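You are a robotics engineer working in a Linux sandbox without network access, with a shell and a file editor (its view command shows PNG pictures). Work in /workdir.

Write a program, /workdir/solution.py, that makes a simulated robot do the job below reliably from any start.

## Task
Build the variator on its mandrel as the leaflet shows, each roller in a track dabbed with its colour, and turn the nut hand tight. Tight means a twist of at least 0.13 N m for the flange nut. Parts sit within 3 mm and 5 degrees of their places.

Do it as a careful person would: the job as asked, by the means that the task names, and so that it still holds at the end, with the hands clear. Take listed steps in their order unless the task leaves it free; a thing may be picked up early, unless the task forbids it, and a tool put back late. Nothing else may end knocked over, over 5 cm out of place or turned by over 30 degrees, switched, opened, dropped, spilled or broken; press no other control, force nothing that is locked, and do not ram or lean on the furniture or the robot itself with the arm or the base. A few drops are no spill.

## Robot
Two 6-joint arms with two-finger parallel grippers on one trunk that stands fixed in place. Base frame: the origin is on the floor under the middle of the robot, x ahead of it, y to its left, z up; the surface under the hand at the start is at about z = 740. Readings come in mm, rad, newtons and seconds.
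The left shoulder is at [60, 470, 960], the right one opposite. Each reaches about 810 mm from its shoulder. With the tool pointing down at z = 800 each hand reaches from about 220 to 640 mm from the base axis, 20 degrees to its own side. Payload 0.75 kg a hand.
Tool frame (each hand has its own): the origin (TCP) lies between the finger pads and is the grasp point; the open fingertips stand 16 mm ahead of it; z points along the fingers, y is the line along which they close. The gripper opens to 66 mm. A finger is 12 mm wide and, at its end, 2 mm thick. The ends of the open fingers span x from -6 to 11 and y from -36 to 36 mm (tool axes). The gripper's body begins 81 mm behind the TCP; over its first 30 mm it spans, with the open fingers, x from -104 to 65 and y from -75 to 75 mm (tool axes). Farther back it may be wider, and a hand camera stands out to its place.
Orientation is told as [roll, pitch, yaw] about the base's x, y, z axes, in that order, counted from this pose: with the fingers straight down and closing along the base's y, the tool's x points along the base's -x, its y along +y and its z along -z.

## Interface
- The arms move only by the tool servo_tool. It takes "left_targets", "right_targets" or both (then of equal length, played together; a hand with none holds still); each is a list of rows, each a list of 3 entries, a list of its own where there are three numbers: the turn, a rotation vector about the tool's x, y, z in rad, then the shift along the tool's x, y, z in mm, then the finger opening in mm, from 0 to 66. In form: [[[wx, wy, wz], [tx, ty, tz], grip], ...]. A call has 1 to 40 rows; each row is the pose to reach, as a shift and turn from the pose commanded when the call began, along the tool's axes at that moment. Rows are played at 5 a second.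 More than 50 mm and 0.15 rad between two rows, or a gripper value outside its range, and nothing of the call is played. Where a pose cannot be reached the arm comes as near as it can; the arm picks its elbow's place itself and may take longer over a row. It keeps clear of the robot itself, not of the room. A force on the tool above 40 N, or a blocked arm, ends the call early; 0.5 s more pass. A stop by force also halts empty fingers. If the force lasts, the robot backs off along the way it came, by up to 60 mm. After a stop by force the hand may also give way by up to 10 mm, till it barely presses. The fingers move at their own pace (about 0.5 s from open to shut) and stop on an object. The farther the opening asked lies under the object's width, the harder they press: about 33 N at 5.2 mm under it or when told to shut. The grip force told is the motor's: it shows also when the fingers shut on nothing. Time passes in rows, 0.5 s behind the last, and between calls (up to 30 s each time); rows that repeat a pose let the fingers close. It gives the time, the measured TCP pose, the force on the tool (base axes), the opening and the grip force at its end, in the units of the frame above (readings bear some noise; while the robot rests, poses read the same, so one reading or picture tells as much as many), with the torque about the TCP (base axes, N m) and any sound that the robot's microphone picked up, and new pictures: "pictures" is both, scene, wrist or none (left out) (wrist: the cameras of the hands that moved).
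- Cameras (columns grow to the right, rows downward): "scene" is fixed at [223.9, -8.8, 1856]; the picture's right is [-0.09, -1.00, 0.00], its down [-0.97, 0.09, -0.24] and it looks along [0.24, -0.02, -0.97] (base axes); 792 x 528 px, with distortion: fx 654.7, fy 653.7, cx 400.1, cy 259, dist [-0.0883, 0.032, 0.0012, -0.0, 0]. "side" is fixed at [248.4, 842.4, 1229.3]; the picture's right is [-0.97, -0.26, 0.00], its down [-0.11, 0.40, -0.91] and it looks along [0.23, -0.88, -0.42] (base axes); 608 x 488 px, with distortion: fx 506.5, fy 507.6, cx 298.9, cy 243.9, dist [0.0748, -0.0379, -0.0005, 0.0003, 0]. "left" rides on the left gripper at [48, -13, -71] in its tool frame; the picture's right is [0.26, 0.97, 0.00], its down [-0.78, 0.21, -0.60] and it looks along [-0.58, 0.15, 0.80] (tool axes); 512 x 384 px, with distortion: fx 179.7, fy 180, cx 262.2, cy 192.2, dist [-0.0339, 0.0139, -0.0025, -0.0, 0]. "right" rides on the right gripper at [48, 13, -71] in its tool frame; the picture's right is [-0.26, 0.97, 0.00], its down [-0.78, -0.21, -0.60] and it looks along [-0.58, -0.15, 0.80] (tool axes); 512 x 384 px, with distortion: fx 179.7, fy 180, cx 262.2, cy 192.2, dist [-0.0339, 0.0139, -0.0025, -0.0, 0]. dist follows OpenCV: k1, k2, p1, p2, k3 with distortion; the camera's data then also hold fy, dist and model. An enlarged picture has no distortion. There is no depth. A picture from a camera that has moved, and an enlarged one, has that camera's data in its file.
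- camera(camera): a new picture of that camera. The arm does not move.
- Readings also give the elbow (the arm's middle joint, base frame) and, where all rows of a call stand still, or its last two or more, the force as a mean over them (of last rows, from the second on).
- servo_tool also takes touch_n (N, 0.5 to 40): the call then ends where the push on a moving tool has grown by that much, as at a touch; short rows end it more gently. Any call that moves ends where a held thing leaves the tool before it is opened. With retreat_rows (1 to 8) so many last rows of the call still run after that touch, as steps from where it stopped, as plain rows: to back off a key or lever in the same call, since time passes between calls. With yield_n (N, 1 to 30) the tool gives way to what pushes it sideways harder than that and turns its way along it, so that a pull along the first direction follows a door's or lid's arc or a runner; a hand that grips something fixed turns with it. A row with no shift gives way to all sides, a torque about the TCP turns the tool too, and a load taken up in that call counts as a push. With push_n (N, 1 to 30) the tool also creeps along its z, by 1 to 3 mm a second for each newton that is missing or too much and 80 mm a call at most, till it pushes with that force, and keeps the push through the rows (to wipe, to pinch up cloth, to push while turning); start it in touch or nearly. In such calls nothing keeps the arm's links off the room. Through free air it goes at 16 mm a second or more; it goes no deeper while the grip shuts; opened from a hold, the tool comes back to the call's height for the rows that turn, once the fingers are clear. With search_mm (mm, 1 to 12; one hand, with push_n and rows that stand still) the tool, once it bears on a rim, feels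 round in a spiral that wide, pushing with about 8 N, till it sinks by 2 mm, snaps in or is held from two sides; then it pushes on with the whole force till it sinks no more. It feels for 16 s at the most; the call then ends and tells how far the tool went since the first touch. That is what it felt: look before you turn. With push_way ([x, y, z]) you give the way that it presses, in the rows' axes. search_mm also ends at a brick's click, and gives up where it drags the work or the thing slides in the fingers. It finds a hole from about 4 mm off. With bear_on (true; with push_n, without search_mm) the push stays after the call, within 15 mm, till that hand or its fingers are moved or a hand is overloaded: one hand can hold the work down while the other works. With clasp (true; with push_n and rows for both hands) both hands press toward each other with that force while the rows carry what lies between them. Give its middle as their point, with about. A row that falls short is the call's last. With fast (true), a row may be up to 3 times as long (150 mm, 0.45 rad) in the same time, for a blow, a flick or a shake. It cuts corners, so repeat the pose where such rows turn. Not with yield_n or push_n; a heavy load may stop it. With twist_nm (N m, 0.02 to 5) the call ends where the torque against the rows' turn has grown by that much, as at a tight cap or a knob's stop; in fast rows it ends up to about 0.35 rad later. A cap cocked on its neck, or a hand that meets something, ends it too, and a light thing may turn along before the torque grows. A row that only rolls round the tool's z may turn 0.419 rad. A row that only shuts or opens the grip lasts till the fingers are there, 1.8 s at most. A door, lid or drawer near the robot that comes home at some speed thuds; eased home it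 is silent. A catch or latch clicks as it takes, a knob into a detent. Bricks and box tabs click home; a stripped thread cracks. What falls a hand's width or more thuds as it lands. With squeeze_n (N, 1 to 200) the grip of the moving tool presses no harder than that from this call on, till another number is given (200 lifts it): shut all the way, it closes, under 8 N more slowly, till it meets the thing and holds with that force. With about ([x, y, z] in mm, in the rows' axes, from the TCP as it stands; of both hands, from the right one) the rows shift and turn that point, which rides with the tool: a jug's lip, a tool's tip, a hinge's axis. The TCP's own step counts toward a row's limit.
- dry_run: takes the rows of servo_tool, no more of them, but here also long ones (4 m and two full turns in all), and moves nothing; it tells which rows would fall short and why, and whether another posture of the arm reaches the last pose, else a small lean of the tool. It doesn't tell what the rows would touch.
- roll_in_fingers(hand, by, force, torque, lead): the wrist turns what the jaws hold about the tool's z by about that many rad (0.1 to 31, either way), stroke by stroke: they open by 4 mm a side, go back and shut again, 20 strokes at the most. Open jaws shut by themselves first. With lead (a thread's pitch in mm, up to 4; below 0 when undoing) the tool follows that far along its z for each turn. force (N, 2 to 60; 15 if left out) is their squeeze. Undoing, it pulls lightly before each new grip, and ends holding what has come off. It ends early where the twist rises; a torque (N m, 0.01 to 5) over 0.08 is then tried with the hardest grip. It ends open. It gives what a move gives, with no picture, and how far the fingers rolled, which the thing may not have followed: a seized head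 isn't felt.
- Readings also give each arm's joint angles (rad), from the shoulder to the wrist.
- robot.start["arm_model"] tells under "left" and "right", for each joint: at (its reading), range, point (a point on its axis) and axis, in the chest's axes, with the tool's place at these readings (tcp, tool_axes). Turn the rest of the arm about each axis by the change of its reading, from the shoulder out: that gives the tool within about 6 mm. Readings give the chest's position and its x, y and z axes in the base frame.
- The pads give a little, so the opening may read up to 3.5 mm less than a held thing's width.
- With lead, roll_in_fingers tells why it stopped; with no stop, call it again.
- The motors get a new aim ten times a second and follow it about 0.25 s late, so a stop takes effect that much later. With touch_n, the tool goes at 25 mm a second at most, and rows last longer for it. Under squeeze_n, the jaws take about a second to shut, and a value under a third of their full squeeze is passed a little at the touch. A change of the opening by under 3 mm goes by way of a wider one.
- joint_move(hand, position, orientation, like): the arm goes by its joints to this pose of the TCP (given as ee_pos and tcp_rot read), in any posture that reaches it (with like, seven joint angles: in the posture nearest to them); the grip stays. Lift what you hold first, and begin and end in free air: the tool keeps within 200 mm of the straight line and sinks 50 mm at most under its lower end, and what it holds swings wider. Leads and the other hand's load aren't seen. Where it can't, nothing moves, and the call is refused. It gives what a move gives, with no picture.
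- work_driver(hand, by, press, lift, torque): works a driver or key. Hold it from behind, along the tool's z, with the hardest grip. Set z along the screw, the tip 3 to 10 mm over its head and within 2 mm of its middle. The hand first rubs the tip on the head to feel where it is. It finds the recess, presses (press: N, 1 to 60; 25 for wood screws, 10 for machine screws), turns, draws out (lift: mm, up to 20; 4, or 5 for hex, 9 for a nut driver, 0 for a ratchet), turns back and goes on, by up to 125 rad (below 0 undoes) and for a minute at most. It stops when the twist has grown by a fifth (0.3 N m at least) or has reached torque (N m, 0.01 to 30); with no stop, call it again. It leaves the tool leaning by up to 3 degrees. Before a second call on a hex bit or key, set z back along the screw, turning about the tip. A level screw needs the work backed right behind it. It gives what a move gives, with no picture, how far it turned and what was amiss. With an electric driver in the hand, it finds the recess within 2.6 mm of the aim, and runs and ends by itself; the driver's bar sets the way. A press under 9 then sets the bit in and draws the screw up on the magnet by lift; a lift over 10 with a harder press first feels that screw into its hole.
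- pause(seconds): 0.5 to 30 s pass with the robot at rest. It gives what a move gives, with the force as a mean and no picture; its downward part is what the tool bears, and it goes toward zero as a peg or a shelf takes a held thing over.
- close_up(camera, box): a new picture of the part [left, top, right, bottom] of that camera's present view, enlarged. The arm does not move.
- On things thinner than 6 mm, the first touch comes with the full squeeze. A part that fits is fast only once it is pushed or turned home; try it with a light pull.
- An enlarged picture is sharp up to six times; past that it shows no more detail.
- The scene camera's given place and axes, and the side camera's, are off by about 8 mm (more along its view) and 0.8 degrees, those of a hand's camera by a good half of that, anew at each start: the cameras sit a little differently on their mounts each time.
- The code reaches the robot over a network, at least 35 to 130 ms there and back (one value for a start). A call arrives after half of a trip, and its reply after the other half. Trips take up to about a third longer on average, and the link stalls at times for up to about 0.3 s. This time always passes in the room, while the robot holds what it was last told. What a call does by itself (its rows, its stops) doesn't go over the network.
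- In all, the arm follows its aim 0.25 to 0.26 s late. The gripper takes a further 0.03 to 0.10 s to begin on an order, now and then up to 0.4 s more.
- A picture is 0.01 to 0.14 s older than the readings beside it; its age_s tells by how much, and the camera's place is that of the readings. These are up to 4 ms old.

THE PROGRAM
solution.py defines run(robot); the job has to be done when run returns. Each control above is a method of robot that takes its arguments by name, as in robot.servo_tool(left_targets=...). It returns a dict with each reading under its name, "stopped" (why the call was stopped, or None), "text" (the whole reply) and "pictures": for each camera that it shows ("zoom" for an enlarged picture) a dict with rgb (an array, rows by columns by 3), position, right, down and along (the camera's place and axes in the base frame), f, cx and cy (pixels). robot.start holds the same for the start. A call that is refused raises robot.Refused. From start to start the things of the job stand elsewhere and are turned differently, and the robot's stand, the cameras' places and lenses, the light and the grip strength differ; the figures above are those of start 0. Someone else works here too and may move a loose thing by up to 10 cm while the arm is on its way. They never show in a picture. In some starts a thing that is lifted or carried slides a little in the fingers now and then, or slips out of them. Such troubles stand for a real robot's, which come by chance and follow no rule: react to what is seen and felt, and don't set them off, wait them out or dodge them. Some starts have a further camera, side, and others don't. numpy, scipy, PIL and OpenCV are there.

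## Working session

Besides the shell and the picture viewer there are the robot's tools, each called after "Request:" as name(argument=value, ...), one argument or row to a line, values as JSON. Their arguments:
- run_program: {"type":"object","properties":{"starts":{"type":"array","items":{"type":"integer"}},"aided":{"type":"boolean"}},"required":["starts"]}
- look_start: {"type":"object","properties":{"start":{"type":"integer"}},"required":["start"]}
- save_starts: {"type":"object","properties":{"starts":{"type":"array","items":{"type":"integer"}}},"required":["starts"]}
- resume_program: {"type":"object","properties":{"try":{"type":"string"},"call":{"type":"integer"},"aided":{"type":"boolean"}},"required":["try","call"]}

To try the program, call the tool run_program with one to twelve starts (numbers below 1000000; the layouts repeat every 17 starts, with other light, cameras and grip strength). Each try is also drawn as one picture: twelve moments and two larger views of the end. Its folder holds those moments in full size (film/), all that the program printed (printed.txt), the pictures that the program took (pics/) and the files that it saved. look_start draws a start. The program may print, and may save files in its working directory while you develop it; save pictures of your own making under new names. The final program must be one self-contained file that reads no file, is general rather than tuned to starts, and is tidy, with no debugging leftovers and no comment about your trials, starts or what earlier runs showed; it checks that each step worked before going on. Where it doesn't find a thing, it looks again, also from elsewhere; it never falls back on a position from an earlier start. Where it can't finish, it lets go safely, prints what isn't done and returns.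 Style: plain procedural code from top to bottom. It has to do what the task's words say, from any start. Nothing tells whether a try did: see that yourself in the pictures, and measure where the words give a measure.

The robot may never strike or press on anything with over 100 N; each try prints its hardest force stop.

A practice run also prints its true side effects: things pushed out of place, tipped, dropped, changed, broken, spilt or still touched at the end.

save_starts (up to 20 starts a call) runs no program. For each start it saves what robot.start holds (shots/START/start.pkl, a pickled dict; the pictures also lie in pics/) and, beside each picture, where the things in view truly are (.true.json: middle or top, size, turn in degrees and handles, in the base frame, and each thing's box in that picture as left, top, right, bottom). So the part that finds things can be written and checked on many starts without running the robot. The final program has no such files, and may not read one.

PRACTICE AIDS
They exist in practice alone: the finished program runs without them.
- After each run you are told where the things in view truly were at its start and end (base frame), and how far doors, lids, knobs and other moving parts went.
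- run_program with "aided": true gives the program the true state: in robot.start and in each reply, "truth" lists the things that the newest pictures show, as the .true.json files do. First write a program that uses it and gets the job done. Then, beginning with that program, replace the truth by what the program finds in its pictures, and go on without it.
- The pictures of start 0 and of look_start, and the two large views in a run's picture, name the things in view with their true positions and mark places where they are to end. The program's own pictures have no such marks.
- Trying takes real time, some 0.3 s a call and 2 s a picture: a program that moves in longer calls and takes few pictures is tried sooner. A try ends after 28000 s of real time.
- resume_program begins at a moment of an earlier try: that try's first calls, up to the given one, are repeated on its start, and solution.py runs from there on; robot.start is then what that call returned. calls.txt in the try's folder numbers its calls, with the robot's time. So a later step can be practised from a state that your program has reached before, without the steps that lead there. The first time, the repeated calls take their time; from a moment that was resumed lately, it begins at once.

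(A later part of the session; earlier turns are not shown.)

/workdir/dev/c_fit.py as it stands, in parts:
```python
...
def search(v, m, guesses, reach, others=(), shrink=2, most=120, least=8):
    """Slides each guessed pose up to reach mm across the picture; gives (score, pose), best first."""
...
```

```bash
cd /workdir; cat dev/e_world.py dev/d_arm.py; cat dev/e_parts.py
```

```text
# ---------------------------------------------------------------- how each kind of part lies, is held and is seated

def grips(width, point, inset, tilts, axes=np.eye(3), corner=True, cost=0.0):
    """Grips that close along the y of the axes, on a point that lies inset mm from the edges of the fingertips."""
    out = []
    for tilt in np.radians(tilts):
        pad = np.array([3.74 + corner * (5 - inset) * np.clip(tilt / 0.26, -1, 1), 0, 15.19 - inset])
        R = axes @ tool_axes(0, tilt)
        out.append(dict(G=pose(point - R @ pad, R), width=width, pad=pad, cost=cost))
    return out


def kind(name, m, seat, mouth, drop, holds, rests=((np.eye(3), [0]),), spins=24, flips=False, tips=(), leans=0):
    """seat, mouth: its heights on the mandrel when home and where it starts to enter; drop: from how far it finds its seat by itself;
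    rests: the turns on which it can lie, each with the yaws that look different; tips: how far off level it may be let go;
    leans: how far off level it may lie."""
    same = pose(R=rz(np.arange(spins) * 2 * np.pi / spins))
    if flips:
        same = np.concatenate([same, same @ pose(2 * m["middle"], np.diag([1, -1, -1]))])
    return dict(name=name, shape=m, seat=seat, mouth=mouth, drop=drop, grips=[dict(g, G=S @ g["G"]) for g in holds for S in same],
                rests=rests, same=same, round=spins == 24, tips=np.radians(tips), leans=np.radians(leans))


def hub_grips(width, height, inset):
    return [g for yaw in np.radians(np.arange(0, 120, 15)) for g in grips(width, [0, 0, height], inset, TILTS, rz(yaw))]


def thin_grips(radius, height):
    """Grips for a flat ring on its peg, and grips with the very tips for one that lies on the table."""
    return grips(2 * radius, [0, 0, height / 2], 3, TILTS) + grips(2 * radius, [0, 0, 1.3], 0.7, TILTS, cost=3)


TILTS = (-30, -15, 0, 15, 23, 30, 37, 44, 51, 58)
LEVEL, QUARTER = np.eye(3), np.pi / 2
ALONG_Y = np.array([[-1.0, 0, 0], [0, 0, 1], [0, 1, 0]])
SHIM = kind("copper shim", ring_shape(7.95, 16.5, 2), 60.7, 137.5, 10, thin_grips(16.5, 2))
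BOSS = kind("boss", boss_shape(), 62.7, 137.5, 6, grips(24, [0, 0, 32], 4.5, TILTS + (-60, -52, -45, 90)),
            [(LEVEL, [0]), (ALONG_Y, range(0, 180, 10))], flips=True, tips=[8])
RING = kind("red ring", ring_shape(12.63, 16.5, 3.5), 62.7, 108.7, 9, thin_grips(16.5, 3.5))
PULLEY = kind("sliding pulley face", pulley_shape(), 66.2, 108.7, 6, hub_grips(32.9, 28.8, 3.5), [(LEVEL, range(0, 120, 8))], spins=3, leans=15)
ROLLER = kind("roller", roller_shape(), 89.2, 96.5, 5.5,
              grips(14, [0, 0, 0], -1, [0], ALONG_Y, False) + grips(18, [0, 0, 0], 3, (-45, 45), cost=3),
              [(ALONG_Y, range(0, 180, 15)), (LEVEL, [0])], flips=True)
PLATE = kind("ramp plate", plate_shape(), 101, 129.8, 16, hub_grips(29.84, 15.2, 3), [(LEVEL, range(0, 120, 8))], spins=3, leans=8)
SLIDER = kind("nylon slider", slider_shape(), 96.1, 111.5, 3.2,
              [g for yaw, width, cost in ((0, 18, 0), (2, 18, 0), (1, 12.9, 1), (3, 12.9, 1))
               for height, tilts in ((11.4, range(-150, 151, 15)), (8.7, range(120, 241, 15)))
               for g in grips(width, [0, 0, height], 3, tilts, rz(yaw * QUARTER), False, cost)],
              [(R, range(0, 360, 15)) for R in (LEVEL, ry(np.pi), ry(QUARTER), ry(-QUARTER), ALONG_Y, ALONG_Y @ rz(np.pi))], spins=1, tips=[12])
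GEAR = kind("starter gear", gear_shape(), 119, 137.5, 6, grips(41.7, [0, 0, 4.8], 3, TILTS), [(LEVEL, (0, 4, 8, 12))], spins=22)
WASHER = kind("washer", ring_shape(6.8, 12.5, 2.5), 126, 137.5, 6, thin_grips(12.5, 2.5))
NUT = kind("flange nut", nut_shape(), 136.9, 140, 2.5,
           grips(17, [0, 0, 8.3], 3.5, TILTS + (-45,), rz(QUARTER))
           + grips(23, [0, 0, 1.1], 3, (-165, -150, -135, 135, 150, 165), corner=False, cost=2)
           + grips(19.4, [0, 0, 8.3], 3.5, (-105, -90, -75, -60, 60, 75, 90, 105), corner=False, cost=2),
           [(LEVEL, range(0, 60, 10)), (ry(np.radians(107)), range(0, 360, 15)), (ry(np.pi), range(0, 60, 10))], spins=6, tips=[20, 35])
KINDS = [SHIM, BOSS, RING, PULLEY, ROLLER, PLATE, SLIDER, GEAR, WASHER, NUT]
RIM_GRIPS = [g for a in np.radians(np.arange(0, 360, 15)) for side in (-QUARTER, QUARTER)
             for g in grips(3.3, rz(a) @ [53.75, 0, 33.6], 2.5, TILTS, rz(a + side))]

SPANNER_GRIPS = [g for a in np.radians(np.arange(0, 360, 10)) for g in grips(17, [0, 0, 9.4], 3.5, TILTS, rz(a))]

# Where the boards keep their parts, in the boards' frames.
STANDS = dict(left=[(SHIM, pose([-100, 70, 17])), (RING, pose([-100, -70, 17.2]))],
              right=[(GEAR, pose([45.2, -68, 15])), (WASHER, pose([106, -68, 16.5]))]
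              + [(ROLLER, pose([x, y, 18], ALONG_Y)) for x in (-104.6, -59.6) for y in (70.1, 22.1, -25.9)])
# The boards' pegs and pockets: x, y, radius and the height of the top.
PEGS = dict(left=[(-100, 70, 11, 17), (-100, -70, 14, 17), (-100, 0, 5.7, 21), (-30, 75.5, 5, 15), (30, -25, 11, 23)],
            right=[(45.2, -68, 12, 15), (106, -68, 9, 16), (42, 42, 6, 29), (-105, -76, 14, 14), (-60, -76, 14, 14), (-15, -76, 14, 14)]
            + [(x, y, 11, 12) for x in (-104.6, -59.6) for y in (70.1, 22.1, -25.9)])

# A thing whose place is not known has no pose T.
MANDREL = dict(shape=mandrel_shape(), T=None)
LEAFLET = dict(shape=leaflet_shape(), T=None)
BOARDS = {h: dict(shape=board_shape(PEGS[h]), T=None) for h in HANDS}
PARTS = [dict(kind=k, shape=k["shape"], T=None, colour=None, seated=False, last=None, missed=None, goal=None)
         for k, count in zip(KINDS, (1, 1, 1, 1, 6, 1, 3, 1, 1, 1)) for _ in range(count)]
THINGS = [dict(shape=robot_shape(), T=np.eye(4)), MANDREL, LEAFLET, *BOARDS.values(), *PARTS]


def is_any(thing, *things):
    return any(thing is t for t in things)


def parts_of(k):
    return [p for p in PARTS if p["kind"] is k]


def middle_of(thing):
    return apply(thing["T"], thing["shape"]["middle"])


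def others(*but):
    """The shapes and poses of all known things but these."""
    return [(t["shape"], t["T"]) for t in THINGS if t["T"] is not None and not is_any(t, *but)]


def gaps(X, solids, most=25.0, floor=True):
    """How far each point lies from the solids and the table, up to most."""
    d = np.minimum(X[:, 2] - TABLE, most) if floor else np.full(len(X), float(most))
    for m, T in solids:
        Y = (X - T[:3, 3]) @ T[:3, :3]
        near = np.flatnonzero((np.abs(Y - m["middle"]) < m["half"] + most).all(1))
        if len(near):
            d[near] = np.minimum(d[near], distance(m, Y[near]))
    return d


def ground(X):
    """The height of the table or board under each point."""
    z = np.full(len(X), TABLE)
    for board in BOARDS.values():
        if board["T"] is not None:
            z[(np.abs(apply(inv(board["T"]), X)[:, :2]) < [140, 110]).all(1)] = TABLE + 9
    return z


def resting(m, R, X):
    """The pose of a shape, turned by R, that lies on the ground with its middle over X."""
    points = (m["hull"] - m["middle"]) @ R.T + [X[0], X[1], 0]
    return pose([X[0], X[1], (ground(points) - points[:, 2]).max()] - R @ m["middle"], R)


# ---------------------------------------------------------------- moving the arms

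# q: the joints as read; lead: how far their aims lie ahead of them; way: how each last turned.
ARM = {h: dict(way=np.zeros(6), lead=np.zeros(6), grip=66.0, held=None, mishaps=[]) for h in HANDS}
JOINT_STEP = np.array([0.1, 0.09, 0.11, 0.14, 0.14, 0.2])
STILL = np.array([1e-4, 1e-4, 2e-4, 4e-4, 4e-4, 2e-3])


class Setback(Exception):
    """A step did not go as planned."""


class DeadEnd(Exception):
    """The job cannot be finished."""


def take_in(reply):
    W["time"] = reply.get("time_s", W.get("time", 0.0))
    for h in HANDS:
        if h + "_ee_pos" in reply:
            R = Rotation.from_euler("xyz", reply[h + "_tcp_rot"]).as_matrix() @ DOWN
            ARM[h].update(q=inverse(h, pose(reply[h + "_ee_pos"], R)), width=reply[h + "_width"], force=np.array(reply[h + "_ft_force"]))
    return reply


def lag(q, way):
    """How far the joints' aims have to lead them, against weight and friction, when they turn the given ways."""
    load = (0.9 * UPPER * np.sin(q[1] + CRANK) + 0.5 * FORE * np.sin(q[1] + q[2])) / 400 - 0.9
    return (np.array([0, -22 - 18 * load, -11.5 - 12 * load, 0, 0, 0]) + way * np.array([4, 13.8 + 9 * load, 7, 2.7, 1.8, 4.3])) / 1000


def steps_between(h, q0, q1, stride, pace=1.0):
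    T0, T1 = forward(h, np.array([q0, q1]))
    swing = np.arccos(np.clip((np.trace(T0[:3, :3].T @ T1[:3, :3]) - 1) / 2, -1, 1))
    return int(np.ceil(max(1e-6, np.linalg.norm(T1[:3, 3] - T0[:3, 3]) / stride, swing / 0.14 / pace, (np.abs(q1 - q0) / JOINT_STEP).max() / pace)))


def play(h, aims, **options):
    """Sends joint aims as rows of the servo; steps that are too long are split."""
    arm = ARM[h]
    origin = last = arm["q"] + arm["lead"]
    rows, todo = [], list(aims)
    while todo:
        if steps_between(h, last, todo[0], 48) > 1:
            todo.insert(0, (last + todo[0]) / 2)
        else:
            last = todo.pop(0)
            rows.append(last)
    for k in range(0, len(rows), 40):
        steps = inv(forward(h, origin)) @ forward(h, np.array(rows[k:k + 40]))
        targets = [[rotvec(D[:3, :3]).tolist(), D[:3, 3].tolist(), float(arm["grip"])] for D in steps]
        reply = take_in(W["robot"].servo_tool(**{h + "_targets": targets}, **options))
        origin = rows[k:k + 40][-1]
        if reply["stopped"]:
            arm["way"], arm["lead"] = np.zeros(6), lag(arm["q"], 0)
            return reply
    arm["lead"] = np.clip(origin - arm["q"], lag(arm["q"], -1), lag(arm["q"], 1))
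    return reply


def follow(h, path, stride=35, pace=0.9, **options):
    """Leads the joints through a path of readings."""
    arm = ARM[h]
    aims, last, lead, moving = [], arm["q"], arm["lead"], False
    for q in path:
        moving = np.abs(q - last) > STILL
        arm["way"] = np.where(moving, np.sign(q - last), arm["way"])
        n = steps_between(h, last, q, stride, pace)
        for k in range(1, n + 1):
            at = last + (q - last) * moving * k / n
            lead = np.where(moving, lag(at, arm["way"]), lead)
            aims.append(at + lead)
        last = at
    before = arm["q"]
    reply = play(h, aims + aims[-1:], **options)
    if not reply["stopped"]:
        driven = moving & ((len(path) > 1) | ((arm["q"] - before) * arm["way"] > 4 * STILL))
        arm["lead"] = np.where(driven, lag(arm["q"], arm["way"]), arm["lead"])
    return reply


def stay(h, rows, **options):
    return play(h, [ARM[h]["q"] + ARM[h]["lead"]] * rows, **options)


def set_fingers(h, opening):
    ARM[h]["grip"] = float(np.clip(opening, 0, 66))
    return stay(h, 3)


# ---------------------------------------------------------------- the parts, in mm, each standing on its origin

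THIRD = 2 * np.pi / 3
TRACKS = np.pi / 6 + np.arange(6) * np.pi / 3
DAB = np.array([45.96, 0.0, 25.15])


def mandrel_shape():
    base = block(-75, 75, -65, 65, 2.9, 14.9)
    cone = [(0, r, 49, 62.9 - 0.214 * r) for r in (15, 22, 30, 40, 50)]
    return shape(tubes=[(0, 59.16, 47.86, 50.29), (0, 48, 26, 48), (0, 7, 52, 123.9), (0, 5.6, 122, 136.6)] + cone, blocks=[base],
                 lines=base[BLOCK_EDGES], circles=[(59.16, 50.29), (59.16, 47.86), (7, 60.7), (4.8, 137.5)],
                 sides=[(7, 62, 122), (5.87, 126, 136)], step=2)


def pulley_shape():
    blocks = [block(42.6, 52.9, -1.9, 1.9, 15, 45.3, k * THIRD) for k in range(3)]
    lines = [e for b in blocks for e in b[BLOCK_EDGES[[4, 5, 6, 7, 8, 11]]]]
    a = np.arange(12) * np.pi / 6
    dab = DAB + 4.68 * np.stack([0.736 * np.cos(a), np.sin(a), 0.677 * np.cos(a)], 1)
    for yaw in TRACKS:
        walls = [block(18.2, 49, 7.7 * s, 9.9 * s, 8, 22.2, yaw) for s in (-1, 1)]
        stop = block(16.2, 20.4, -7.5, 7.5, 8, 22.2, yaw)
        ramp = block(34.2, 51.9, -7.5, 7.5, 8, 14.0, yaw)
        ramp[[5, 6], 2] = 30.3
        blocks += walls + [stop, ramp]
        lines += outline(dab @ rz(yaw).T) + list(stop[BLOCK_EDGES[[5]]]) + list(ramp[BLOCK_EDGES[[4, 5, 6]]])
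        lines += [e for b in walls for e in b[BLOCK_EDGES[[4, 6]]]]
    return shape(tubes=[(52.1, 55.4, 12, 36.26), (40, 59, 11, 13.7), (12.35, 16.45, 0, 33.3), (16, 40, 6, 13.7)], blocks=blocks, lines=lines,
                 circles=[(52.1, 36.26), (55.4, 36.26), (59, 11), (59, 13.7), (55.4, 13.7), (12.35, 33.3), (16.45, 33.3)],
                 sides=[(55.4, 14, 36), (16.45, 22, 33)], step=2)


def plate_shape():
    gap = np.arcsin(6.66 / 50)
    a = np.linspace(gap, THIRD - gap, 7)
    outer = 50 * np.stack([np.cos(a), np.sin(a)], 1)
    inner = np.vstack([[36, 6.66], 0.72 * outer[1:-1], rz(THIRD)[:2, :2] @ [36, -6.66]])
    blocks, lines, circles = [], [], [(14.92, 18), (14.92, 10.24), (8.08, 18)]
    for k in range(3):
        R = rz(k * THIRD).T
        blocks += [np.array([(*u, z) for z in (0, 2.5) for u in (inner[i], outer[i], outer[i + 1], inner[i + 1])]) @ R for i in range(6)]
        for z in (0.1, 2.5):
            lines += outline(np.array([(49.55, 6.66, z), (38.87, 6.66, z), (38.87, -6.66, z), (49.55, -6.66, z)]) @ R, False)
            circles.append((50, z, 0, 0, k * THIRD + gap, (k + 1) * THIRD - gap))
    return shape(tubes=[(7.3, 14.92, 7.7, 18), (28, 38.87, 0, 2.5), (20, 29, 2, 5), (14, 22, 4, 7.5), (12, 17, 7, 9.5)],
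                 blocks=blocks, lines=lines, circles=circles, sides=[(14.92, 10.5, 17.5)], step=1.5)


def ring_shape(bore, radius, height):
    return shape(tubes=[(bore, radius, 0, height)], circles=[(r, z) for r in (bore, radius) for z in (0, height)], step=1.2)


def boss_shape():
    return shape(tubes=[(7.35, 12, 0.9, 45.1), (8.2, 11.2, 0, 46)], sides=[(12, 1, 45)], step=1.2,
                 circles=[(r, 23 + s * z) for s in (-1, 1) for r, z in ((12.04, 22.1), (7.35, 22.1), (11.2, 23), (8.2, 23))])


def gear_shape():
    tooth = np.array([(19.05, -1.9), (21, -0.9), (21, 0.9), (19.05, 1.9)])
    lines = [e for k in range(22) for e in outline(np.insert(tooth, 2, 6.45, 1) @ rz(k * np.pi / 11).T, False)]
    return shape(tubes=[(7.4, 20, 0.5, 6.4), (8.2, 18.6, 0, 7)], lines=lines, circles=[(7.4, 6.2), (8.2, 7), (7.4, 0.8)], step=1.5)


def nut_shape():
    corners = [9.815 * rz(np.pi / 6 + k * np.pi / 3)[:, 0] for k in range(6)]
    low, high = np.add(corners, 2.6 * UP), np.add(corners, 12.3 * UP)
    return shape(tubes=[(6.4, 11.5, 0, 2), (6.4, 7.8, 12, 12.9)], blocks=[block(6.4, 8.5, -4.9, 4.9, 2, 12.3, k * np.pi / 3) for k in range(6)],
                 circles=[(11.5, 0), (11.5, 2), (6.4, 12.9), (6.4, 0)], lines=outline(high) + list(zip(low, high)))


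def roller_shape():
    return shape(tubes=[(3.41, 9, -6.3, 6.3), (3.41, 8.3, -7, 7)], sides=[(9, -6, 6)],
                 circles=[(r, s * z) for s in (-1, 1) for r, z in ((8.3, 7), (6.42, 7), (3.41, 7))])


def slider_shape():
    blocks, lines = [], []
    for back, half, z0, z1 in ((-4.43, 6, 0, 7.45), (-6.4, 9, 7.45, 15)):
        rim = np.array([(back, -half), (6.5, -half), (6.5, -2.65), (-2.1, -2.65), (-2.1, 2.65), (6.5, 2.65), (6.5, half), (back, half)])
        low, high = np.insert(rim, 2, z0, 1), np.insert(rim, 2, z1, 1)
        lines += list(zip(low, high)) + (outline(high) + outline(low[[5, 6, 7, 0, 1, 2]], False) if z0 else outline(low))
        blocks += [block(back, -2.1, -half, half, z0, z1), block(back, 6.5, 2.65, half, z0, z1), block(back, 6.5, -half, -2.65, z0, z1)]
    return shape(blocks=blocks, lines=lines)


def finger_corners(width, length):
    return [np.array([(x, side * (width / 2 + y), 15.19 - s) for s in (0, length) for x, y in (
        (-1.26 - 0.369 * s, 0.105 * s - 0.09), (8.74 + 0.192 * s, 0.105 * s - 0.09),
        (8.74 + 0.192 * s, 1.65 + 0.456 * s), (-1.26 - 0.369 * s, 1.65 + 0.456 * s))]) for side in (-1, 1)]


def fingers_shape(width):
    lines = [e for b in finger_corners(width, 38) for e in b[BLOCK_EDGES[[0, 1, 2, 3, 8, 9, 10]]]]
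    return shape(blocks=finger_corners(width, 85), lines=lines, step=1.5)


def board_shape(pegs):
    top = block(-140, 140, -110, 110, 0, 9)
    return shape(tubes=[(0, r, 9, z, x, y) for x, y, r, z in pegs], blocks=[top], lines=top[BLOCK_EDGES[4:8]], step=4)


def leaflet_shape():
    solid = block(0, 190, -209, 209, 0, 290)
    solid[[4, 7], 0] = 150
    return shape(blocks=[solid], step=3, lines=outline([(14, -210, 22), (0, -210, 2), (0, 210, 2), (14, 210, 22)], False))


def robot_shape():
    return shape(blocks=[block(-150, 195, -650, 650, 780, 845)], tubes=[(0, 90, 840, 1010, 60, y) for y in (-470, 470)])
```

```bash
cd /workdir; cat /tmp/c6.py; ls -d runs/* 2>/dev/null | tail -15; ls | head -80
```

```text
import sys,glob; sys.path.insert(0,'/workdir')
from nt import *
run=rd('035_start160'); L=load_log(run)
for d in L:
    if 233<=d['call']<=238 or 254<=d['call']<=262:
        if d['tag']=='servo_tool':
            a=d['args']; rows=a['right_targets']
            print(d['call'],len(rows),np.round(rows[-1][1],1),rows[-1][2],d['right_ee_pos'],'w',d['right_width'],'gf',d['right_grasp_force'],'F',d['right_ft_force'],d['stopped'],[l for l in d['text'].splitlines() if 'sound' in l.lower() or 'hear' in l.lower()])
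# all roller releases in 035 and 032
print()
for run in sorted(glob.glob('/workdir/runs/03[25]_start*')):
    L=load_log(run); out=[]
    for i,d in enumerate(L):
        if d['tag']=='servo_tool':
            for h in HANDS:
                rows=d['args'].get(h+'_targets')
                if rows and abs(rows[-1][2]-17.4)<0.01 and i and L[i-1]['tag']=='servo_tool' and L[i-1]['args'].get(h+'_targets',[[0,0,5]])[-1][2]==0:
                    n=L[i+1]; out.append('%.1f/%.0f>%.1f/%.0f%s'%(d[h+'_width'],d[h+'_grasp_force'],n[h+'_width'],n[h+'_grasp_force'],'' if n['args'][h+'_targets'][-1][2]==rows[-1][2] else '*'))
    print(run[-12:],' '.join(out))
runs/034_start135
runs/034_start138
runs/034_start140
runs/035_start153
runs/035_start154
runs/035_start156
runs/035_start157
runs/035_start158
runs/035_start160
runs/035_start162
runs/035_start163
runs/035_start164
runs/035_start166
runs/035_start167
runs/035_start169
boards.pkl
build.py
calls.pkl
cl.py
cs.py
dev
dev_bak_031
dev_bak_032
dev_bak_033
dev_bak_035
dev_bak_0500
dv.py
ed1.py
ed2.py
ed3.py
ed4.py
ed5.py
ed6.py
fing.pkl
fr.py
fr2.py
fr3.py
jl.py
lf.py
lg.py
meas.py
mem.log
mock.py
mont.py
nt.py
nt2.py
nz.py
old
p1.py
p2.py
p3.py
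pics
plot.py
pul.pkl
pul2.pkl
rs.py
runs
s1.py
s10.py
s11.py
s12.py
s13.py
s14.py
s15.py
s2.py
s3.py
s3a.py
s3b.py
s3c.py
s3d.py
s4.py
s5.py
s6.py
s7.py
s8.py
s9.py
sb.py
sc.py
shots
show_truth.py
solution.py
solution_031_final.py
st.py
start0
sub.py
t1.py
t10.py
t11.py
t2.py
t3.py
t4.py
t5.py
t6.py
t7.py
```

```bash
cd /workdir; python3 /tmp/c6.py 2>&1 | tail -45; grep -h -A12 "^.*PUT roller" runs/035_start160/trace.txt | head -60
```

```text
233 2 [1.7 0.5 2.9] 0.0 [465.8, 24.5, 855.9] w 13.1 gf 24.1 F [-2.9, -5.4, 2.5] None []
234 4 [0. 0. 0.] 0.0 [467.2, 26.8, 850.9] w 13.1 gf 23.5 F [-1.5, -3.0, 5.8] None []
235 3 [0. 0. 0.] 0.0 [467.4, 27.2, 850.8] w 13.1 gf 24.3 F [-1.2, -1.2, 6.9] None []
236 3 [0. 0. 0.] 17.4 [467.1, 28.0, 850.3] w 17.3 gf 0.3 F [-3.2, -3.0, 6.4] None []
237 5 [-42.2   5.2 -64.6] 17.4 [465.6, 25.3, 897.4] w 17.0 gf 0.0 F [-0.6, 0.5, -5.8] None []
254 4 [-4.   3.2 -5.4] 0.0 [493.3, 0.3, 860.5] w 13.2 gf 23.9 F [0.7, 2.0, 2.7] None []
255 2 [ 1.8 -3.5  1.4] 0.0 [495.6, -0.8, 857.7] w 13.2 gf 24.1 F [-1.7, -0.8, 3.0] None []
256 2 [ 2.4 -0.3  4. ] 0.0 [496.7, -0.9, 853.3] w 13.2 gf 24.7 F [1.4, 2.0, 2.7] None []
257 4 [0. 0. 0.] 0.0 [497.6, -1.5, 846.7] w 13.2 gf 24.4 F [0.8, 1.4, 5.5] None []
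258 3 [0. 0. 0.] 0.0 [497.9, -1.5, 846.4] w 13.2 gf 23.6 F [-4.1, -2.9, 7.4] None []
259 3 [0. 0. 0.] 17.4 [499.1, -1.9, 844.7] w 20.3 gf 12.4 F [3.6, 3.5, 5.1] None []
260 3 [0. 0. 0.] 23.5 [499.4, -1.0, 844.2] w 23.5 gf 0.0 F [4.4, 2.6, 4.2] None []
261 5 [-44.9  -2.7 -64.6] 23.5 [497.1, -1.7, 884.8] w 23.4 gf 0.0 F [4.7, 5.7, -13.6] None []

032_start119 18.0/0>18.0/0 17.9/0>17.9/0 18.0/0>18.0/0
032_start120 
032_start121 18.0/0>18.0/0 18.0/0>18.0/0 17.9/0>17.9/0 17.8/0>17.8/0 18.0/0>17.9/0 17.6/0>17.6/0
032_start122 19.4/13>15.6/0 17.8/0>17.8/0 18.1/0>18.0/0 18.3/0>17.9/0
032_start123 18.1/0>18.1/0 18.2/1>18.1/0 17.9/1>17.8/0 18.0/0>18.0/0 18.1/0>18.1/0 18.0/0>17.9/0
032_start124 17.8/0>17.8/0 18.0/0>17.5/0 17.8/0>17.8/0 17.9/0>17.8/0 17.9/1>18.0/0 17.3/0>18.0/0
032_start126 17.9/1>17.8/0 18.1/0>18.1/0 19.5/18>17.3/0 19.9/16>17.7/0 20.1/18>19.8/18
032_start128 19.7/13>21.0/0 19.8/10>16.7/0 18.3/1>18.0/0 18.1/0>18.1/0 17.8/0>17.8/0
032_start129 17.5/0>17.5/0 18.0/0>17.9/0 17.6/0>17.6/0 19.6/10>16.6/0
032_start130 17.8/0>17.8/0 18.1/0>18.1/0 17.9/0>17.9/0 17.9/0>17.9/0 17.9/1>17.9/0 17.9/0>17.8/0
032_start131 17.9/0>17.8/0 19.9/16>20.5/1 17.9/0>17.9/0
032_start133 17.7/0>17.7/0 17.7/0>17.6/0 17.7/0>17.7/0 17.8/0>17.8/0 17.9/0>17.9/0
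035_start153 18.0/0>18.0/0 19.5/14>22.8/0* 17.9/0>17.9/0 19.6/14>23.0/1* 17.9/0>17.9/0
035_start154 17.9/0>17.9/0 19.9/10>22.7/0* 19.8/13>22.6/0* 17.6/0>17.6/0 16.3/0>17.9/0
035_start156 17.9/0>17.9/0 17.9/0>17.9/0 18.0/0>17.6/0 17.6/1>17.5/0
035_start157 18.0/0>17.9/0 18.0/0>18.1/0 17.9/0>18.0/0 17.6/0>17.5/0 18.1/0>18.1/0 17.7/0>17.8/0
035_start158 17.8/0>17.8/0 17.8/0>17.7/0 17.9/0>17.9/0 18.1/1>18.0/0 18.5/1>17.8/0 20.0/13>23.1/0*
035_start160 17.3/0>17.0/0 20.3/12>23.5/0*
035_start162 18.1/0>18.1/0 18.1/0>18.1/0 17.7/0>17.7/0 18.1/0>18.1/0 17.9/0>17.9/0
035_start163 17.9/0>17.9/0 18.3/1>17.8/0 17.6/0>17.6/0 17.6/0>17.6/0 20.0/19>22.8/0* 18.0/0>18.0/0
035_start164 17.3/0>17.1/0 16.9/0>16.9/0 17.1/0>17.1/0 17.1/0>17.1/0 17.1/0>17.1/0 17.2/0>17.2/0
035_start166 17.0/0>17.0/0 17.3/1>16.9/0 17.0/0>17.0/0
035_start167 18.2/0>18.1/0 17.5/0>17.5/0 17.7/0>17.7/0 18.0/0>18.0/0 18.0/0>18.0/0
035_start169 17.9/0>17.8/0 17.9/0>17.8/0 18.5/1>17.8/0
 212   309 PUT roller right True 12.35 2 17.4
 214   313 held roller v79 0.82
 214   313   slid [ 0.22  0.01 -0.32  0.07  0.    0.03] width 13.1
 215   313 work mandrel v80 0.76
 215   313   off [-0.74 -0.26  0.33 -0.    0.01 -0.07]
 215   313 work sliding pulley face v80 0.76
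 215   313   off [ 0.04 -0.44  0.07 -0.22 -0.15  0.03]
 215   313   turned by 0. 276.17
 215   313 work sliding pulley face v80 0.76
 215   313   off [-0.02  0.03  0.02  0.04  0.01  0.18]
 218   316   settled [ 0.78 -1.73 -0.98] [-0.6 -0.6  2.1]
 221   320   settled [0.12 1.72 2.1 ] [-3.7 -5.2  2.5]
 224   323   settled [1.44 1.41 3.37] [-3.4 -5.4  2.6]
--
 247   350 PUT roller right True 12.78 3 17.4
 249   355 held roller v85 0.76
 249   355   slid [ 0.24  0.02 -0.31 -0.07  0.   -0.02] width 13.2
 250   355 work mandrel v86 0.72
 250   355   off [ 0.53 -0.48 -0.25  0.   -0.01  0.07]
 250   355 work sliding pulley face v86 0.78
 250   355   off [ 0.24 -0.09 -0.4  -0.01  0.04 -0.01]
 250   355   turned by 0. 253.61
 250   355 work sliding pulley face v86 0.78
 250   355   off [ 0.04  0.   -0.1  -0.06 -0.03 -0.13]
 253   359   settled [0.18 1.45 0.77] [-0.8 -0.4  2.7]
 256   362   settled [-0.06 -0.3   0.21] [1.4 2.  2.7]
 257   363   crept to [ 1.07 -0.08  3.01] force [0.8 1.4 5.5]
```

```bash
cd /workdir; python3 - <<'E'
import glob,re,numpy as np
out=[]
for f in sorted(glob.glob('runs/035_*/trace.txt')):
    k=None
    for l in open(f):
        m=re.search(r'PUT (\w+)',l)
        if m: k=m.group(1)
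        m=re.search(r'  left (\S+) lift (\S+)',l)
        if m and k=='roller': out.append((float(m.group(1)),float(m.group(2))))
out=np.array(out); print(len(out)); print(np.sort(out[:,0]).round(1)); print(np.unique(out[:,1],return_counts=True))
E
sed -n 1,270p dev/h_plan.py
```

```text
69
[-1.4 -1.  -0.3 -0.3 -0.2 -0.   0.1  0.1  0.3  0.3  0.4  0.4  0.5  0.6
  0.6  0.7  0.7  0.9  1.   1.   1.   1.1  1.1  1.2  1.2  1.3  1.4  1.4
  1.4  1.5  1.6  1.6  1.6  1.7  1.8  1.8  1.8  2.   2.   2.   2.   2.
  2.   2.2  2.2  2.2  2.2  2.2  2.3  2.3  2.4  2.4  2.5  2.5  2.6  2.6
  2.7  2.7  2.7  2.8  3.   3.   3.   3.1  3.2  3.4  3.5  3.8  6.1]
(array([0., 1., 2., 3., 4., 5.]), array([ 3,  6, 22, 20, 12,  6]))


# ---------------------------------------------------------------- choosing grips, and stops on the way

LEG = 10.0
EYE = np.array([48.0, 0.0, -71.0])
COLUMN = np.array([0, 3, 7, 12, 18, 26, 36, 48, 62, 78, 95])


def column(T, rise):
    return shifted(T, np.append(COLUMN[COLUMN < rise], rise)[:, None] * UP)


def rate_grips(states, holds, floors, rise):
    """The cost for each hand, pose of a part and grip; infinite out of reach or where the hand would meet the floor."""
    T = states[:, None] @ np.array([g["G"] for g in holds])
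    corners = np.array([[(x, y, z) for x, z, half in ((-1.3, 15.2, 2), (8.7, 15.2, 2), (62, -66, 0), (-99, -97, 0), (0, -77, 76))
                         for y in (-half - g["width"] / 2 * (z > 0), half + g["width"] / 2 * (z > 0))] for g in holds])
    ok = (T[..., 2, 2] < -0.45) & (np.einsum("snj,nkj->snk", T[..., 2, :3], corners).min(2) + T[..., 2, 3] > floors[:, None])
    cost = np.full((2,) + ok.shape, np.inf)
    for i, h in enumerate(HANDS):
        cost[i][ok] = np.maximum(strain(h, T[ok]), strain(h, shifted(T[ok], rise * UP)))
    return cost


def room_to_take(part, lying, T, grip):
    """What it costs to take a part that lies so at the tool pose T, and how wide the fingers can open for it."""
    around = others(part)
    if clearance(T, hand_points(grip["width"]), around) > 0:
        for margin, cost in ((6, 0), (4, 0.5), (2.2, 1.5)):
            points, poses = hand_points(grip["width"] + 2 * margin), column(T, 40)
            if clearance(poses, points, around + [(part["shape"], lying)]) > 0:
                loose = [(p["shape"], p["T"]) for p in PARTS if p is not part and p["T"] is not None and not p["seated"]]
                cost += 2 * (clearance(poses, points, loose, floor=False) < 2)
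                cost += max(4 - clearance(poses, points, [(MANDREL["shape"], MANDREL["T"])], floor=False), 0)
                return cost, grip["width"] + 2 * margin
    return np.inf, None


def room_to_leave(part, T, grip, rise):
    """What it costs to let go of a part at the tool pose T, how far above it that has to be, and how wide the fingers can open."""
    around = others(part)
    for margin, cost in ((4, 0), (1.7, 0.6)):
        points = np.vstack([hand_points(grip["width"]), hand_points(grip["width"] + 2 * margin)[:-len(BODY)]])
        lift = next((z for z in range(6) if clearance(shifted(T, z * UP), points, around) > 0), None)
        if lift is not None and clearance(column(shifted(T, lift * UP), rise), points, around) > 0:
            blind = hidden(MANDREL["shape"], apply(inv(MANDREL["T"]) @ T, grip["pad"][None]), apply(inv(MANDREL["T"]) @ T, EYE), -5)[0]
            return cost + 0.3 * lift + 3 * (blind and is_any(part["kind"], ROLLER, SLIDER)), dict(lift=lift, release=grip["width"] + 2 * margin)
    return np.inf, {}


def free_spots(part):
    """Places spread over the table where a part can be put down between two grips."""
    x, y = (a.ravel() for a in np.meshgrid(np.arange(290, 620, 15.0), np.arange(-390, 440, 15.0)))
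    X, size = np.stack([x, y, 0 * x], 1), part["shape"]["radius"]
    X[:, 2] = ground(X)
    u = project(MAP, X)[0].round().astype(int)
    room = np.minimum(gaps(X + 4 * UP, others(part, *BOARDS.values()), 90, floor=False), W["table"][u[:, 1], u[:, 0]] - 8)
    for h, board in BOARDS.items():
        Y = apply(inv(board["T"]), X)[:, :2]
        edge = np.abs((np.abs(Y) - [140, 110]).max(1))
        room = np.minimum(room, np.min([edge + 10] + [np.hypot(*(Y - (x, y)).T) - r + 8 for x, y, r, _ in PEGS[h]], 0))
    spots = []
    for anchor in ((360, 0), (460, 0), (400, 170), (400, -170), (430, 330), (430, -330)):
        merit = np.minimum(room - size, 55) - 0.3 * np.hypot(x - anchor[0], y - anchor[1]) - 8 * (X[:, 2] > TABLE)
        k = np.where(room > size + 12, merit, -np.inf).argmax()
        if room[k] > size + 12 and all(np.linalg.norm(X[k] - s) > 45 for s in spots):
            spots.append(X[k])
    return spots


def stops_for(part):
    """The poses in which a part may lie on the way, those in which it may be let go, and which of the first each of the second leads to."""
    k, m = part["kind"], part["shape"]
    lying, let_go, leads, costs = [], [], [], []
    yaws = pose(R=rz(np.radians(np.arange(0, 360, 30 if len(k["rests"]) > 1 else 120))))
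    for X in free_spots(part):
        for n, (R, _) in enumerate(k["rests"]):
            tips = [turn(a * axis) for a in k["tips"] * (n == 0) if a for axis in np.vstack([np.eye(3)[:2], -np.eye(3)[:2]])]
            poses = [pose(X) @ yaws @ pose(-X) @ resting(m, tip @ R, X) for tip in [LEVEL] + tips]
            leads += [len(yaws) * len(lying) + np.arange(len(yaws))] * len(poses)
            costs += [np.full(len(yaws), 2 * (n > 0) + 5 * np.linalg.norm(rotvec(tip))) for tip in [LEVEL] + tips]
            lying.append(poses[0])
            let_go += poses
    return [np.concatenate(a) if a else None for a in (lying, let_go, leads, costs)]


def rise_over(k):
    """How far above its seat a part hovers before it is lowered."""
    return 22 + k["mouth"] - k["seat"] if is_any(k, ROLLER, SLIDER) else 156 - k["seat"]


def plan(part, goals, held=None):
    """The best way to bring a part to one of the goals; gives its first leg, with the cost of the whole.

    held: the hand and the grip, if the part is in one already."""
    direct = cheapest_way(part, goals, held, False)
    return direct if direct["cost"] < 2 * LEG else min(direct, cheapest_way(part, goals, held, True), key=lambda way: way["cost"])


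def cheapest_way(part, goals, held, with_stops):
    k = part["kind"]
    holds = k["grips"] + ([held[1]] if held else [])
    goals = (np.array(goals)[:, None] @ k["same"]).reshape(-1, 4, 4)
    starts, ends, leads, costs = part["T"][None], goals, np.zeros(0, int), np.zeros(0)
    take = rate_grips(starts, holds, np.array([TABLE]), 40)
    leave = rate_grips(goals, holds, np.full(len(goals), TABLE), rise_over(k))
    if with_stops:
        lying, let_go, leads, costs = stops_for(part)
        if lying is None:
            return dict(cost=np.inf)
        take = np.concatenate([take, rate_grips(lying, holds, ground(lying[:, :3, 3]), 40)], 1)
        leave = np.concatenate([leave, rate_grips(let_go, holds, ground(let_go[:, :3, 3]) - 3, 40)], 1)
        starts, ends = np.concatenate([starts, lying]), np.concatenate([goals, let_go])
    take += LEG + np.array([g["cost"] for g in holds])
    if held:
        take[:, 0], take[:, :, -1] = np.inf, np.inf
        take[HANDS.index(held[0]), 0, -1] = LEG
    G, checked = np.array([g["G"] for g in holds]), {}
    for _ in range(2000):
        worth = np.r_[np.zeros(len(goals)), np.full(len(leads), np.inf)]
        for _ in range(4 if with_stops else 1):
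            onward = (leave + worth[:, None]).min(1)
            value = (take + onward[:, None]).min((0, 2))
            used, worth = worth, np.r_[worth[:len(goals)], value[1 + leads] + costs]
        if not np.isfinite(value[0]):
            break
        legs, s, changed = [], 0, False
        while not changed and len(legs) < 5:
            i, g = np.unravel_index((take[:, s] + onward).argmin(), onward.shape)
            e = (leave[i, :, g] + used).argmin()
            if ("take", s, g) not in checked:
                cost, checked["take", s, g] = (0, None) if held and s == 0 else room_to_take(part, starts[s], starts[s] @ G[g], holds[g])
                take[:, s, g] += cost
                changed |= cost > 0
            if ("leave", e, g) not in checked:
                T = ends[e] @ G[g]
                cost, how = room_to_leave(part, T, holds[g], rise_over(k) if e < len(goals) else 40)
                alike = [(e, g)] if e >= len(goals) else np.argwhere(np.abs((goals[:, None, :3] @ G[:, :, 2:]) - T[:3, 2:]).max((2, 3)) < 0.01)
                for e2, g2 in alike:
                    if ("leave", e2, g2) not in checked and holds[g2]["width"] == holds[g]["width"] and abs((ends[e2] @ G[g2])[:3, 1] @ T[:3, 1]) > 0.999:
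                        checked["leave", e2, g2] = how
                        leave[:, e2, g2] += cost
                changed |= cost > 0
            legs.append(dict(checked["leave", e, g], hand=HANDS[i], grip=holds[g], opening=checked["take", s, g], to=ends[e], home=e < len(goals)))
            if e < len(goals):
                break
            s = 1 + leads[e - len(goals)]
        if not changed:
            return dict(legs[0], cost=value[0], legs=legs)
    return dict(cost=np.inf)


def plan_fetch(part):
    """A rough grip from any side, just to bring a part that no proper grip can take into the open."""
    holds, X = [], apply(part["T"], part["shape"]["X"])
    X = X[X[:, 2] > X[:, 2].max() - 9]
    for R in rz(np.radians(np.arange(0, 360, 5))):
        across = X @ R[:, 1]
        a, b = (X[across * side > (across * side).max() - 0.7].mean(0) for side in (-1, 1))
        if np.ptp(across) < 50:
            cost = 0.5 * np.linalg.norm(np.cross(b - a, R[:, 1]))
            holds += grips(np.ptp(across), (a + b) / 2, 3, TILTS, R, cost=cost)
            holds += grips(np.ptp(across), (a + b) / 2 + UP, 1.5, (40, 44, 47, 49, 51, 53, 55), R, cost=cost + 3)
    holds = [dict(g, G=inv(part["T"]) @ g["G"], rough=True) for g in holds] + [dict(g, rough=True) for g in part["kind"]["grips"]]
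    costs = rate_grips(part["T"][None], holds, np.array([TABLE]), 40)[:, 0] + [g["cost"] for g in holds]
    best = dict(cost=np.inf)
    for i, g in zip(*np.unravel_index(np.argsort(costs, None), costs.shape)):
        if costs[i, g] >= best["cost"]:
            break
        cost, opening = room_to_take(part, part["T"], part["T"] @ holds[g]["G"], holds[g])
        if costs[i, g] + cost < best["cost"]:
            best = dict(cost=costs[i, g] + cost, hand=HANDS[i], grip=holds[g], opening=opening, part=part)
    return best


def plan_clearing(part):
    """A rough grip on a loose neighbour that keeps the hand from a part."""
    near = [(p, p["T"]) for p in PARTS if p is not part and p["T"] is not None and not p["seated"]]
    near = sorted(near, key=lambda n: distance(n[0]["shape"], apply(inv(n[1]), middle_of(part)[None]))[0])[:4]
    hindrance = None
    for p, _ in near:
        if hindrance is None:
            p["T"] = None
            hindrance = p if plan_fetch(part)["cost"] < np.inf else None
    for p, T in near:
        p["T"] = T
    return plan_fetch(hindrance) if hindrance else dict(cost=np.inf)


def round_face(angles, place):
    """A place on the mandrel, turned with the seated pulley face and on by each of the angles."""
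    face = parts_of(PULLEY)[0]["T"]
    return pose(np.append(face[:2, 3], MANDREL["T"][2, 3]), rz(yaw_of(face))) @ pose(R=rz(angles)) @ place


def roller_places():
    return round_face(TRACKS, pose([31.2, 0, ROLLER["seat"]], ALONG_Y))


def goals_for(part):
    """Where on the mandrel a part may go now."""
    k, M, face = part["kind"], MANDREL["T"], parts_of(PULLEY)[0]
    if not is_any(k, ROLLER, PLATE, SLIDER):
        return [M @ pose([0, 0, k["seat"]], rz(a)) for a in np.radians(np.arange(0, 120, 15) if k is PULLEY else [0])]
    if k is PLATE:
        return [pose(M[:3, 3] + k["seat"] * UP, rz(yaw_of(face["T"])))]
    if k is ROLLER:
        places = [T for T, dab in zip(roller_places(), face["dabs"]) if dab == part["colour"]]
    else:
        places = round_face(np.arange(3) * THIRD, pose([44, 0, k["seat"]]))
    return [T for T in places if all(np.linalg.norm(T[:3, 3] - p["T"][:3, 3]) > 15 for p in parts_of(k) if p["seated"])]


def yaw_of(T):
    return np.arctan2(T[1, 0], T[0, 0])


def about_shaft(angle):
    return pose(MANDREL["T"][:3, 3]) @ pose(R=rz(angle)) @ pose(-MANDREL["T"][:3, 3])


def turning_parts():
    return [p for p in PARTS if p["seated"] and is_any(p["kind"], PULLEY, ROLLER, PLATE, SLIDER)]


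def spin_model(angle):
    for p in turning_parts():
        p["T"] = about_shaft(angle) @ p["T"]


def next_move(k):
    """The best thing to do for the parts of a kind that are not yet seated: a leg for one of them, or a turn of the pulley first."""
    waiting = sorted((p for p in parts_of(k) if not p["seated"] and p["T"] is not None), key=lambda p: -np.linalg.norm(p["T"][:2, 3] - MANDREL["T"][:2, 3]))
    if k is ROLLER:
        waiting = list({p["colour"]: p for p in waiting}.values())
    options = [dict(plan(p, goals_for(p)), part=p) for p in waiting if goals_for(p)]
    best = min(options, key=lambda o: o["cost"], default=dict(cost=np.inf))
    if is_any(k, ROLLER, SLIDER) and best["cost"] > 2 * LEG:
        centre = MANDREL["T"][:3, 3]
        for h in HANDS:
            facing = np.arctan2(*(SHOULDER[h] - centre)[1::-1])
            angle, _ = min(((wrap(facing - np.arctan2(*(T[:3, 3] - centre)[1::-1])), n) for n, p in enumerate(waiting) for T in goals_for(p)), key=lambda a: abs(a[0]))
            if abs(angle) > 0.1 and np.linalg.norm((SHOULDER[h] - centre)[:2]) < 740:
                spin_model(angle)
                cost = min(plan(p, goals_for(p))["cost"] for p in waiting if goals_for(p)) + 0.6 * LEG
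                spin_model(-angle)
                if cost < best["cost"]:
                    best = dict(cost=cost, turn=angle)
    for last_resort in (plan_fetch, plan_clearing):
        if best["cost"] == np.inf:
            best = min(map(last_resort, waiting), key=lambda way: way["cost"])
    return best


def plan_stroke(part, holds, angle, hands=HANDS):
    """A grip with which a hand can turn a part on the shaft by as much of the angle as possible."""
    angles = np.linspace(0, angle, int(abs(angle) / 0.085) + 2)
    arcs = (about_shaft(angles) @ part["T"])[:, None] @ np.array([g["G"] for g in holds])
    options = []
    for h in hands:
        cost = np.maximum(strain(h, arcs), strain(h, shifted(arcs, 35 * UP)))
        count = np.isfinite(np.cumsum(cost, 0)).sum(0)
        options += [(cost[:n, g].mean() - 12 * abs(angles[n - 1]) + 2 * is_parked(h), h, g, n) for g, n in enumerate(count) if n > 1]
    still = others(part, *turning_parts()) if part["kind"] is not NUT else others(part)
    for _, h, g, n in sorted(options)[:300]:
        cost, opening = room_to_take(part, part["T"], arcs[0, g], holds[g])
        if cost < np.inf and clearance(arcs[:n, g], hand_points(opening), still) > 0:
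            return dict(hand=h, grip=holds[g], opening=opening, angle=angles[n - 1])
    raise Setback("no way to turn the " + part["kind"]["name"])
```

```bash
cd /workdir; cat dev/z_log.py; cat rs.py; cat build.py; ls runs/035_start160 | head -40; sed -n '/PUT roller right True 12.78/,$p' runs/035_start160/trace.txt | head -60
```

```text
import pickle, time, os


class Logged:
    def __init__(self, robot):
        self.robot, self.start, self.Refused, self.n, self.calls, self.t = robot, robot.start, robot.Refused, 0, 0, 0
        self.keep('start', {}, robot.start)

    def keep(self, tag, kw, r):
        d = {k: v for k, v in r.items() if k not in ('pictures',)}
        self.t = r.get('time_s', self.t)
        d['pictures'] = {c: {k: v for k, v in p.items() if k != 'rgb'} for c, p in r.get('pictures', {}).items()}
        d.update(tag=tag, args=kw, files={}, call=self.calls, cpu=time.process_time(), wall=time.time())
        for c, p in r.get('pictures', {}).items():
            if c == 'zoom':
                self.n += 1
                d['files'][c] = f = 'v%03d.png' % self.n
                cv2.imwrite(f, p['rgb'][..., ::-1], [cv2.IMWRITE_PNG_COMPRESSION, 1])
                p['n'] = self.n
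        pickle.dump(d, open('log.pkl', 'ab'))

    def __getattr__(self, name):
        def call(**kw):
            r = getattr(self.robot, name)(**kw)
            self.calls += 1
            self.keep(name, kw, r)
            return r
        return call


def state():
    return dict(CAL=CAL, ARM={h: dict(a, held=None if a['held'] is None else [p is a['held'] for p in PARTS].index(True)) for h, a in ARM.items()},
                W={k: v for k, v in W.items() if k != 'robot' and k != 'table'},
                sightings=[dict(s, thing=[t is s['thing'] for t in THINGS].index(True)) for s in SIGHTINGS],
                things=[{k: v for k, v in t.items() if k not in ('shape', 'kind', 'views')} for t in THINGS])


def restore(s):
    for h in HANDS:
        CAL[h].update(s['CAL'][h]); ARM[h].update(s['ARM'][h])
        if ARM[h]['held'] is not None: ARM[h]['held'] = PARTS[ARM[h]['held']]
    W.update(s['W'])
    for t, u in zip(THINGS, s['things']): t.update(u)
    SIGHTINGS[:] = [dict(u, thing=THINGS[u['thing']]) for u in s.get('sightings', [])]
    W['table'] = s.get('table')


def resume(robot, path):
    robot = Logged(robot)
    restore(pickle.load(open(path, 'rb')))
    W['robot'] = robot
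    robot.calls = int(path[-8:-4])
    return robot


def say(*a):
    r = W['robot']
    line = ' '.join(np.array2string(np.asarray(x, float), precision=2, suppress_small=True, max_line_width=200) if isinstance(x, (np.ndarray, list, tuple, float, np.floating)) else str(x) for x in a)
    open('trace.txt', 'a').write('%4d %5.0f %s\n' % (r.calls, r.t, line))


def note(tag, v, items, score, **kw):
    r = W['robot']
    say(tag, 'v%s' % (v or {}).get('n', ''), score)
    if v is not None and 'n' in v:
        pickle.dump(dict(tag=tag, n=v['n'], call=r.calls, score=score, view={k: x for k, x in v.items() if isinstance(k, str) and k not in ('rgb', 'fingers')},
                         items=[([i for i, t in enumerate(THINGS) if t['shape'] is m][0], T) for m, T in items], things=[t['T'] for t in THINGS], **kw), open('notes.pkl', 'ab'))
    elif v is not None:
        cv2.imwrite('map%03d.png' % r.calls, (v['rgb'] // 64).astype(np.uint8)[..., ::-1])


def checkpoint(tag):
    say('CHECKPOINT', tag, 'cpu', time.process_time())
    pickle.dump(dict(state(), table=W.get('table')), open('ck%04d.pkl' % W['robot'].calls, 'wb'))
"""python3 rs.py RUN CALL [body.py] : builds a solution that resumes from a checkpoint"""
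import sys,os,glob
run,call=sys.argv[1],int(sys.argv[2])
ck=f'/workdir/runs/{run}/ck{call:04d}.pkl'; assert os.path.exists(ck),ck
body=open(sys.argv[3]).read() if len(sys.argv)>3 else 'def body():\n    build()\n'
open('/workdir/xr.py','w').write(body+f'''

def run(robot):
    resume(robot, {ck!r})
    try:
        body()
    except Setback as e:
        say('SETBACK', e); print(e)
    checkpoint('end')
''')
os.system('python3 /workdir/build.py /workdir/xr.py')
import sys,os
F=['a_base','b_shape','c_fit','e_parts','e_world','d_arm','f_calib','g_move','g_survey','h_find','h_plan','i_do','j_job']
final='final' in sys.argv
s=''.join(open(f'/workdir/dev/{f}.py').read() for f in F+([] if final else ['z_log'])+['k_run'] if os.path.exists(f'/workdir/dev/{f}.py'))
if final: s=''.join(l for l in s.splitlines(True) if not l.rstrip().endswith('#D'))
for a in sys.argv[1:]:
    if a.endswith('.py'): s+='\n\n'+open(a).read()
open('/workdir/solution.py','w').write(s)
compile(s,'solution.py','exec'); print(len(s.splitlines()),'lines')
calls.txt
ck0083.pkl
ck0091.pkl
ck0106.pkl
ck0115.pkl
ck0129.pkl
ck0143.pkl
ck0154.pkl
ck0166.pkl
ck0179.pkl
ck0187.pkl
ck0200.pkl
ck0203.pkl
ck0212.pkl
ck0239.pkl
ck0247.pkl
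ck0273.pkl
ck0277.pkl
film
film.png
log.pkl
map072.png
map352.png
map472.png
map596.png
notes.pkl
pics
printed.txt
solution.py
trace.txt
v001.png
v002.png
v003.png
v004.png
v005.png
v006.png
v007.png
v008.png
v009.png
v010.png
 247   350 PUT roller right True 12.78 3 17.4
 249   355 held roller v85 0.76
 249   355   slid [ 0.24  0.02 -0.31 -0.07  0.   -0.02] width 13.2
 250   355 work mandrel v86 0.72
 250   355   off [ 0.53 -0.48 -0.25  0.   -0.01  0.07]
 250   355 work sliding pulley face v86 0.78
 250   355   off [ 0.24 -0.09 -0.4  -0.01  0.04 -0.01]
 250   355   turned by 0. 253.61
 250   355 work sliding pulley face v86 0.78
 250   355   off [ 0.04  0.   -0.1  -0.06 -0.03 -0.13]
 253   359   settled [0.18 1.45 0.77] [-0.8 -0.4  2.7]
 256   362   settled [-0.06 -0.3   0.21] [1.4 2.  2.7]
 257   363   crept to [ 1.07 -0.08  3.01] force [0.8 1.4 5.5]
 258   364   crept to [ 1.38 -0.09  2.7 ] force [-4.1 -2.9  7.4]
 258   364   left 2.7 lift 3
 262   368 work mandrel v87 0.73
 262   368   off [-0.43 -0.11  0.07  0.   -0.01  0.14]
 262   368 work sliding pulley face v87 0.05
 262   368   off [-0.05  0.39  0.04 -0.03  0.01 -0.  ]
 262   368   turned by -7.5 -140.41
 262   368 work sliding pulley face v87 0.06
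 262   368   off [-0.11  0.07 -0.03 -0.04  0.01  0.04]
 263   368   firm 0.03 [-1.31  4.34 -0.27  0.01  0.02 -0.07] [[ 0.13  0.63 -0.77]]
 263   368 seated roller v88 0.03
 263   368   off [-1.31  4.34 -0.27  0.01  0.02 -0.07]
 266   373 work mandrel v89 0.74
 266   373   off [-0.08  0.48 -0.09 -0.   -0.   -0.22]
 266   373 work sliding pulley face v89 0.1
 266   373   off [ 0.11 -0.2  -0.01  0.06  0.07 -0.  ]
 266   373   turned by -22.5 -111.5
 266   373 work sliding pulley face v89 0.12
 266   373   off [ 0.06 -0.2  -0.02  0.01  0.06  0.6 ]
 267   373   firm 0.15 [  2.66   1.74  -0.24   0.18   0.13 -14.59] [[ 0.55  0.19 -0.82]
 [ 0.04  0.66 -0.75]]
 267   373 seated roller v90 0.2
 267   373   off [  3.57   0.36  -0.44  -7.36  -4.83 -23.62]
 270   383 work mandrel v91 0.67
 270   383   off [ 0.89  0.53 -0.12 -0.    0.01  0.15]
 270   383 work sliding pulley face v91 0.1
 270   383   off [ 0.09 -0.29  0.07 -0.07 -0.07 -0.  ]
 270   383   turned by 28.5 -198.41
 270   383 work sliding pulley face v91 0.11
 270   383   off [-0.03 -0.08  0.03  0.01 -0.01  0.11]
 271   383   firm 0.11 [-0.48  0.65 -0.43  0.19  1.18  2.11] [[ 0.23 -0.62 -0.75]
 [ 0.6   0.14 -0.79]
 [ 0.16  0.62 -0.77]]
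 271   383 seated roller v92 0.11
 271   383   off [-0.48  0.65 -0.43  0.19  1.18  2.11]
 271   383 SETBACK the roller is not in its seat
 273   386 CHECKPOINT roller cpu 32.11
 275   388 work mandrel v93 0.71
 275   388   off [-0.11 -0.32 -0.06  0.01 -0.   -0.09]
 275   388 work sliding pulley face v93 0.09
 275   388   off [ 0.21 -0.52  0.01  0.08  0.05  0.  ]
 275   388   turned by 12. -180.18
 275   388 work sliding pulley face v93 0.11
 275   388   off [ 0.25 -0.45  0.06  0.07  0.01 -0.05]
 277   391 work mandrel v94 0.72
 277   391   off [ 0.15  0.11  0.03 -0.   -0.   -0.01]
 277   391 work sliding pulley face v94 0.07
```

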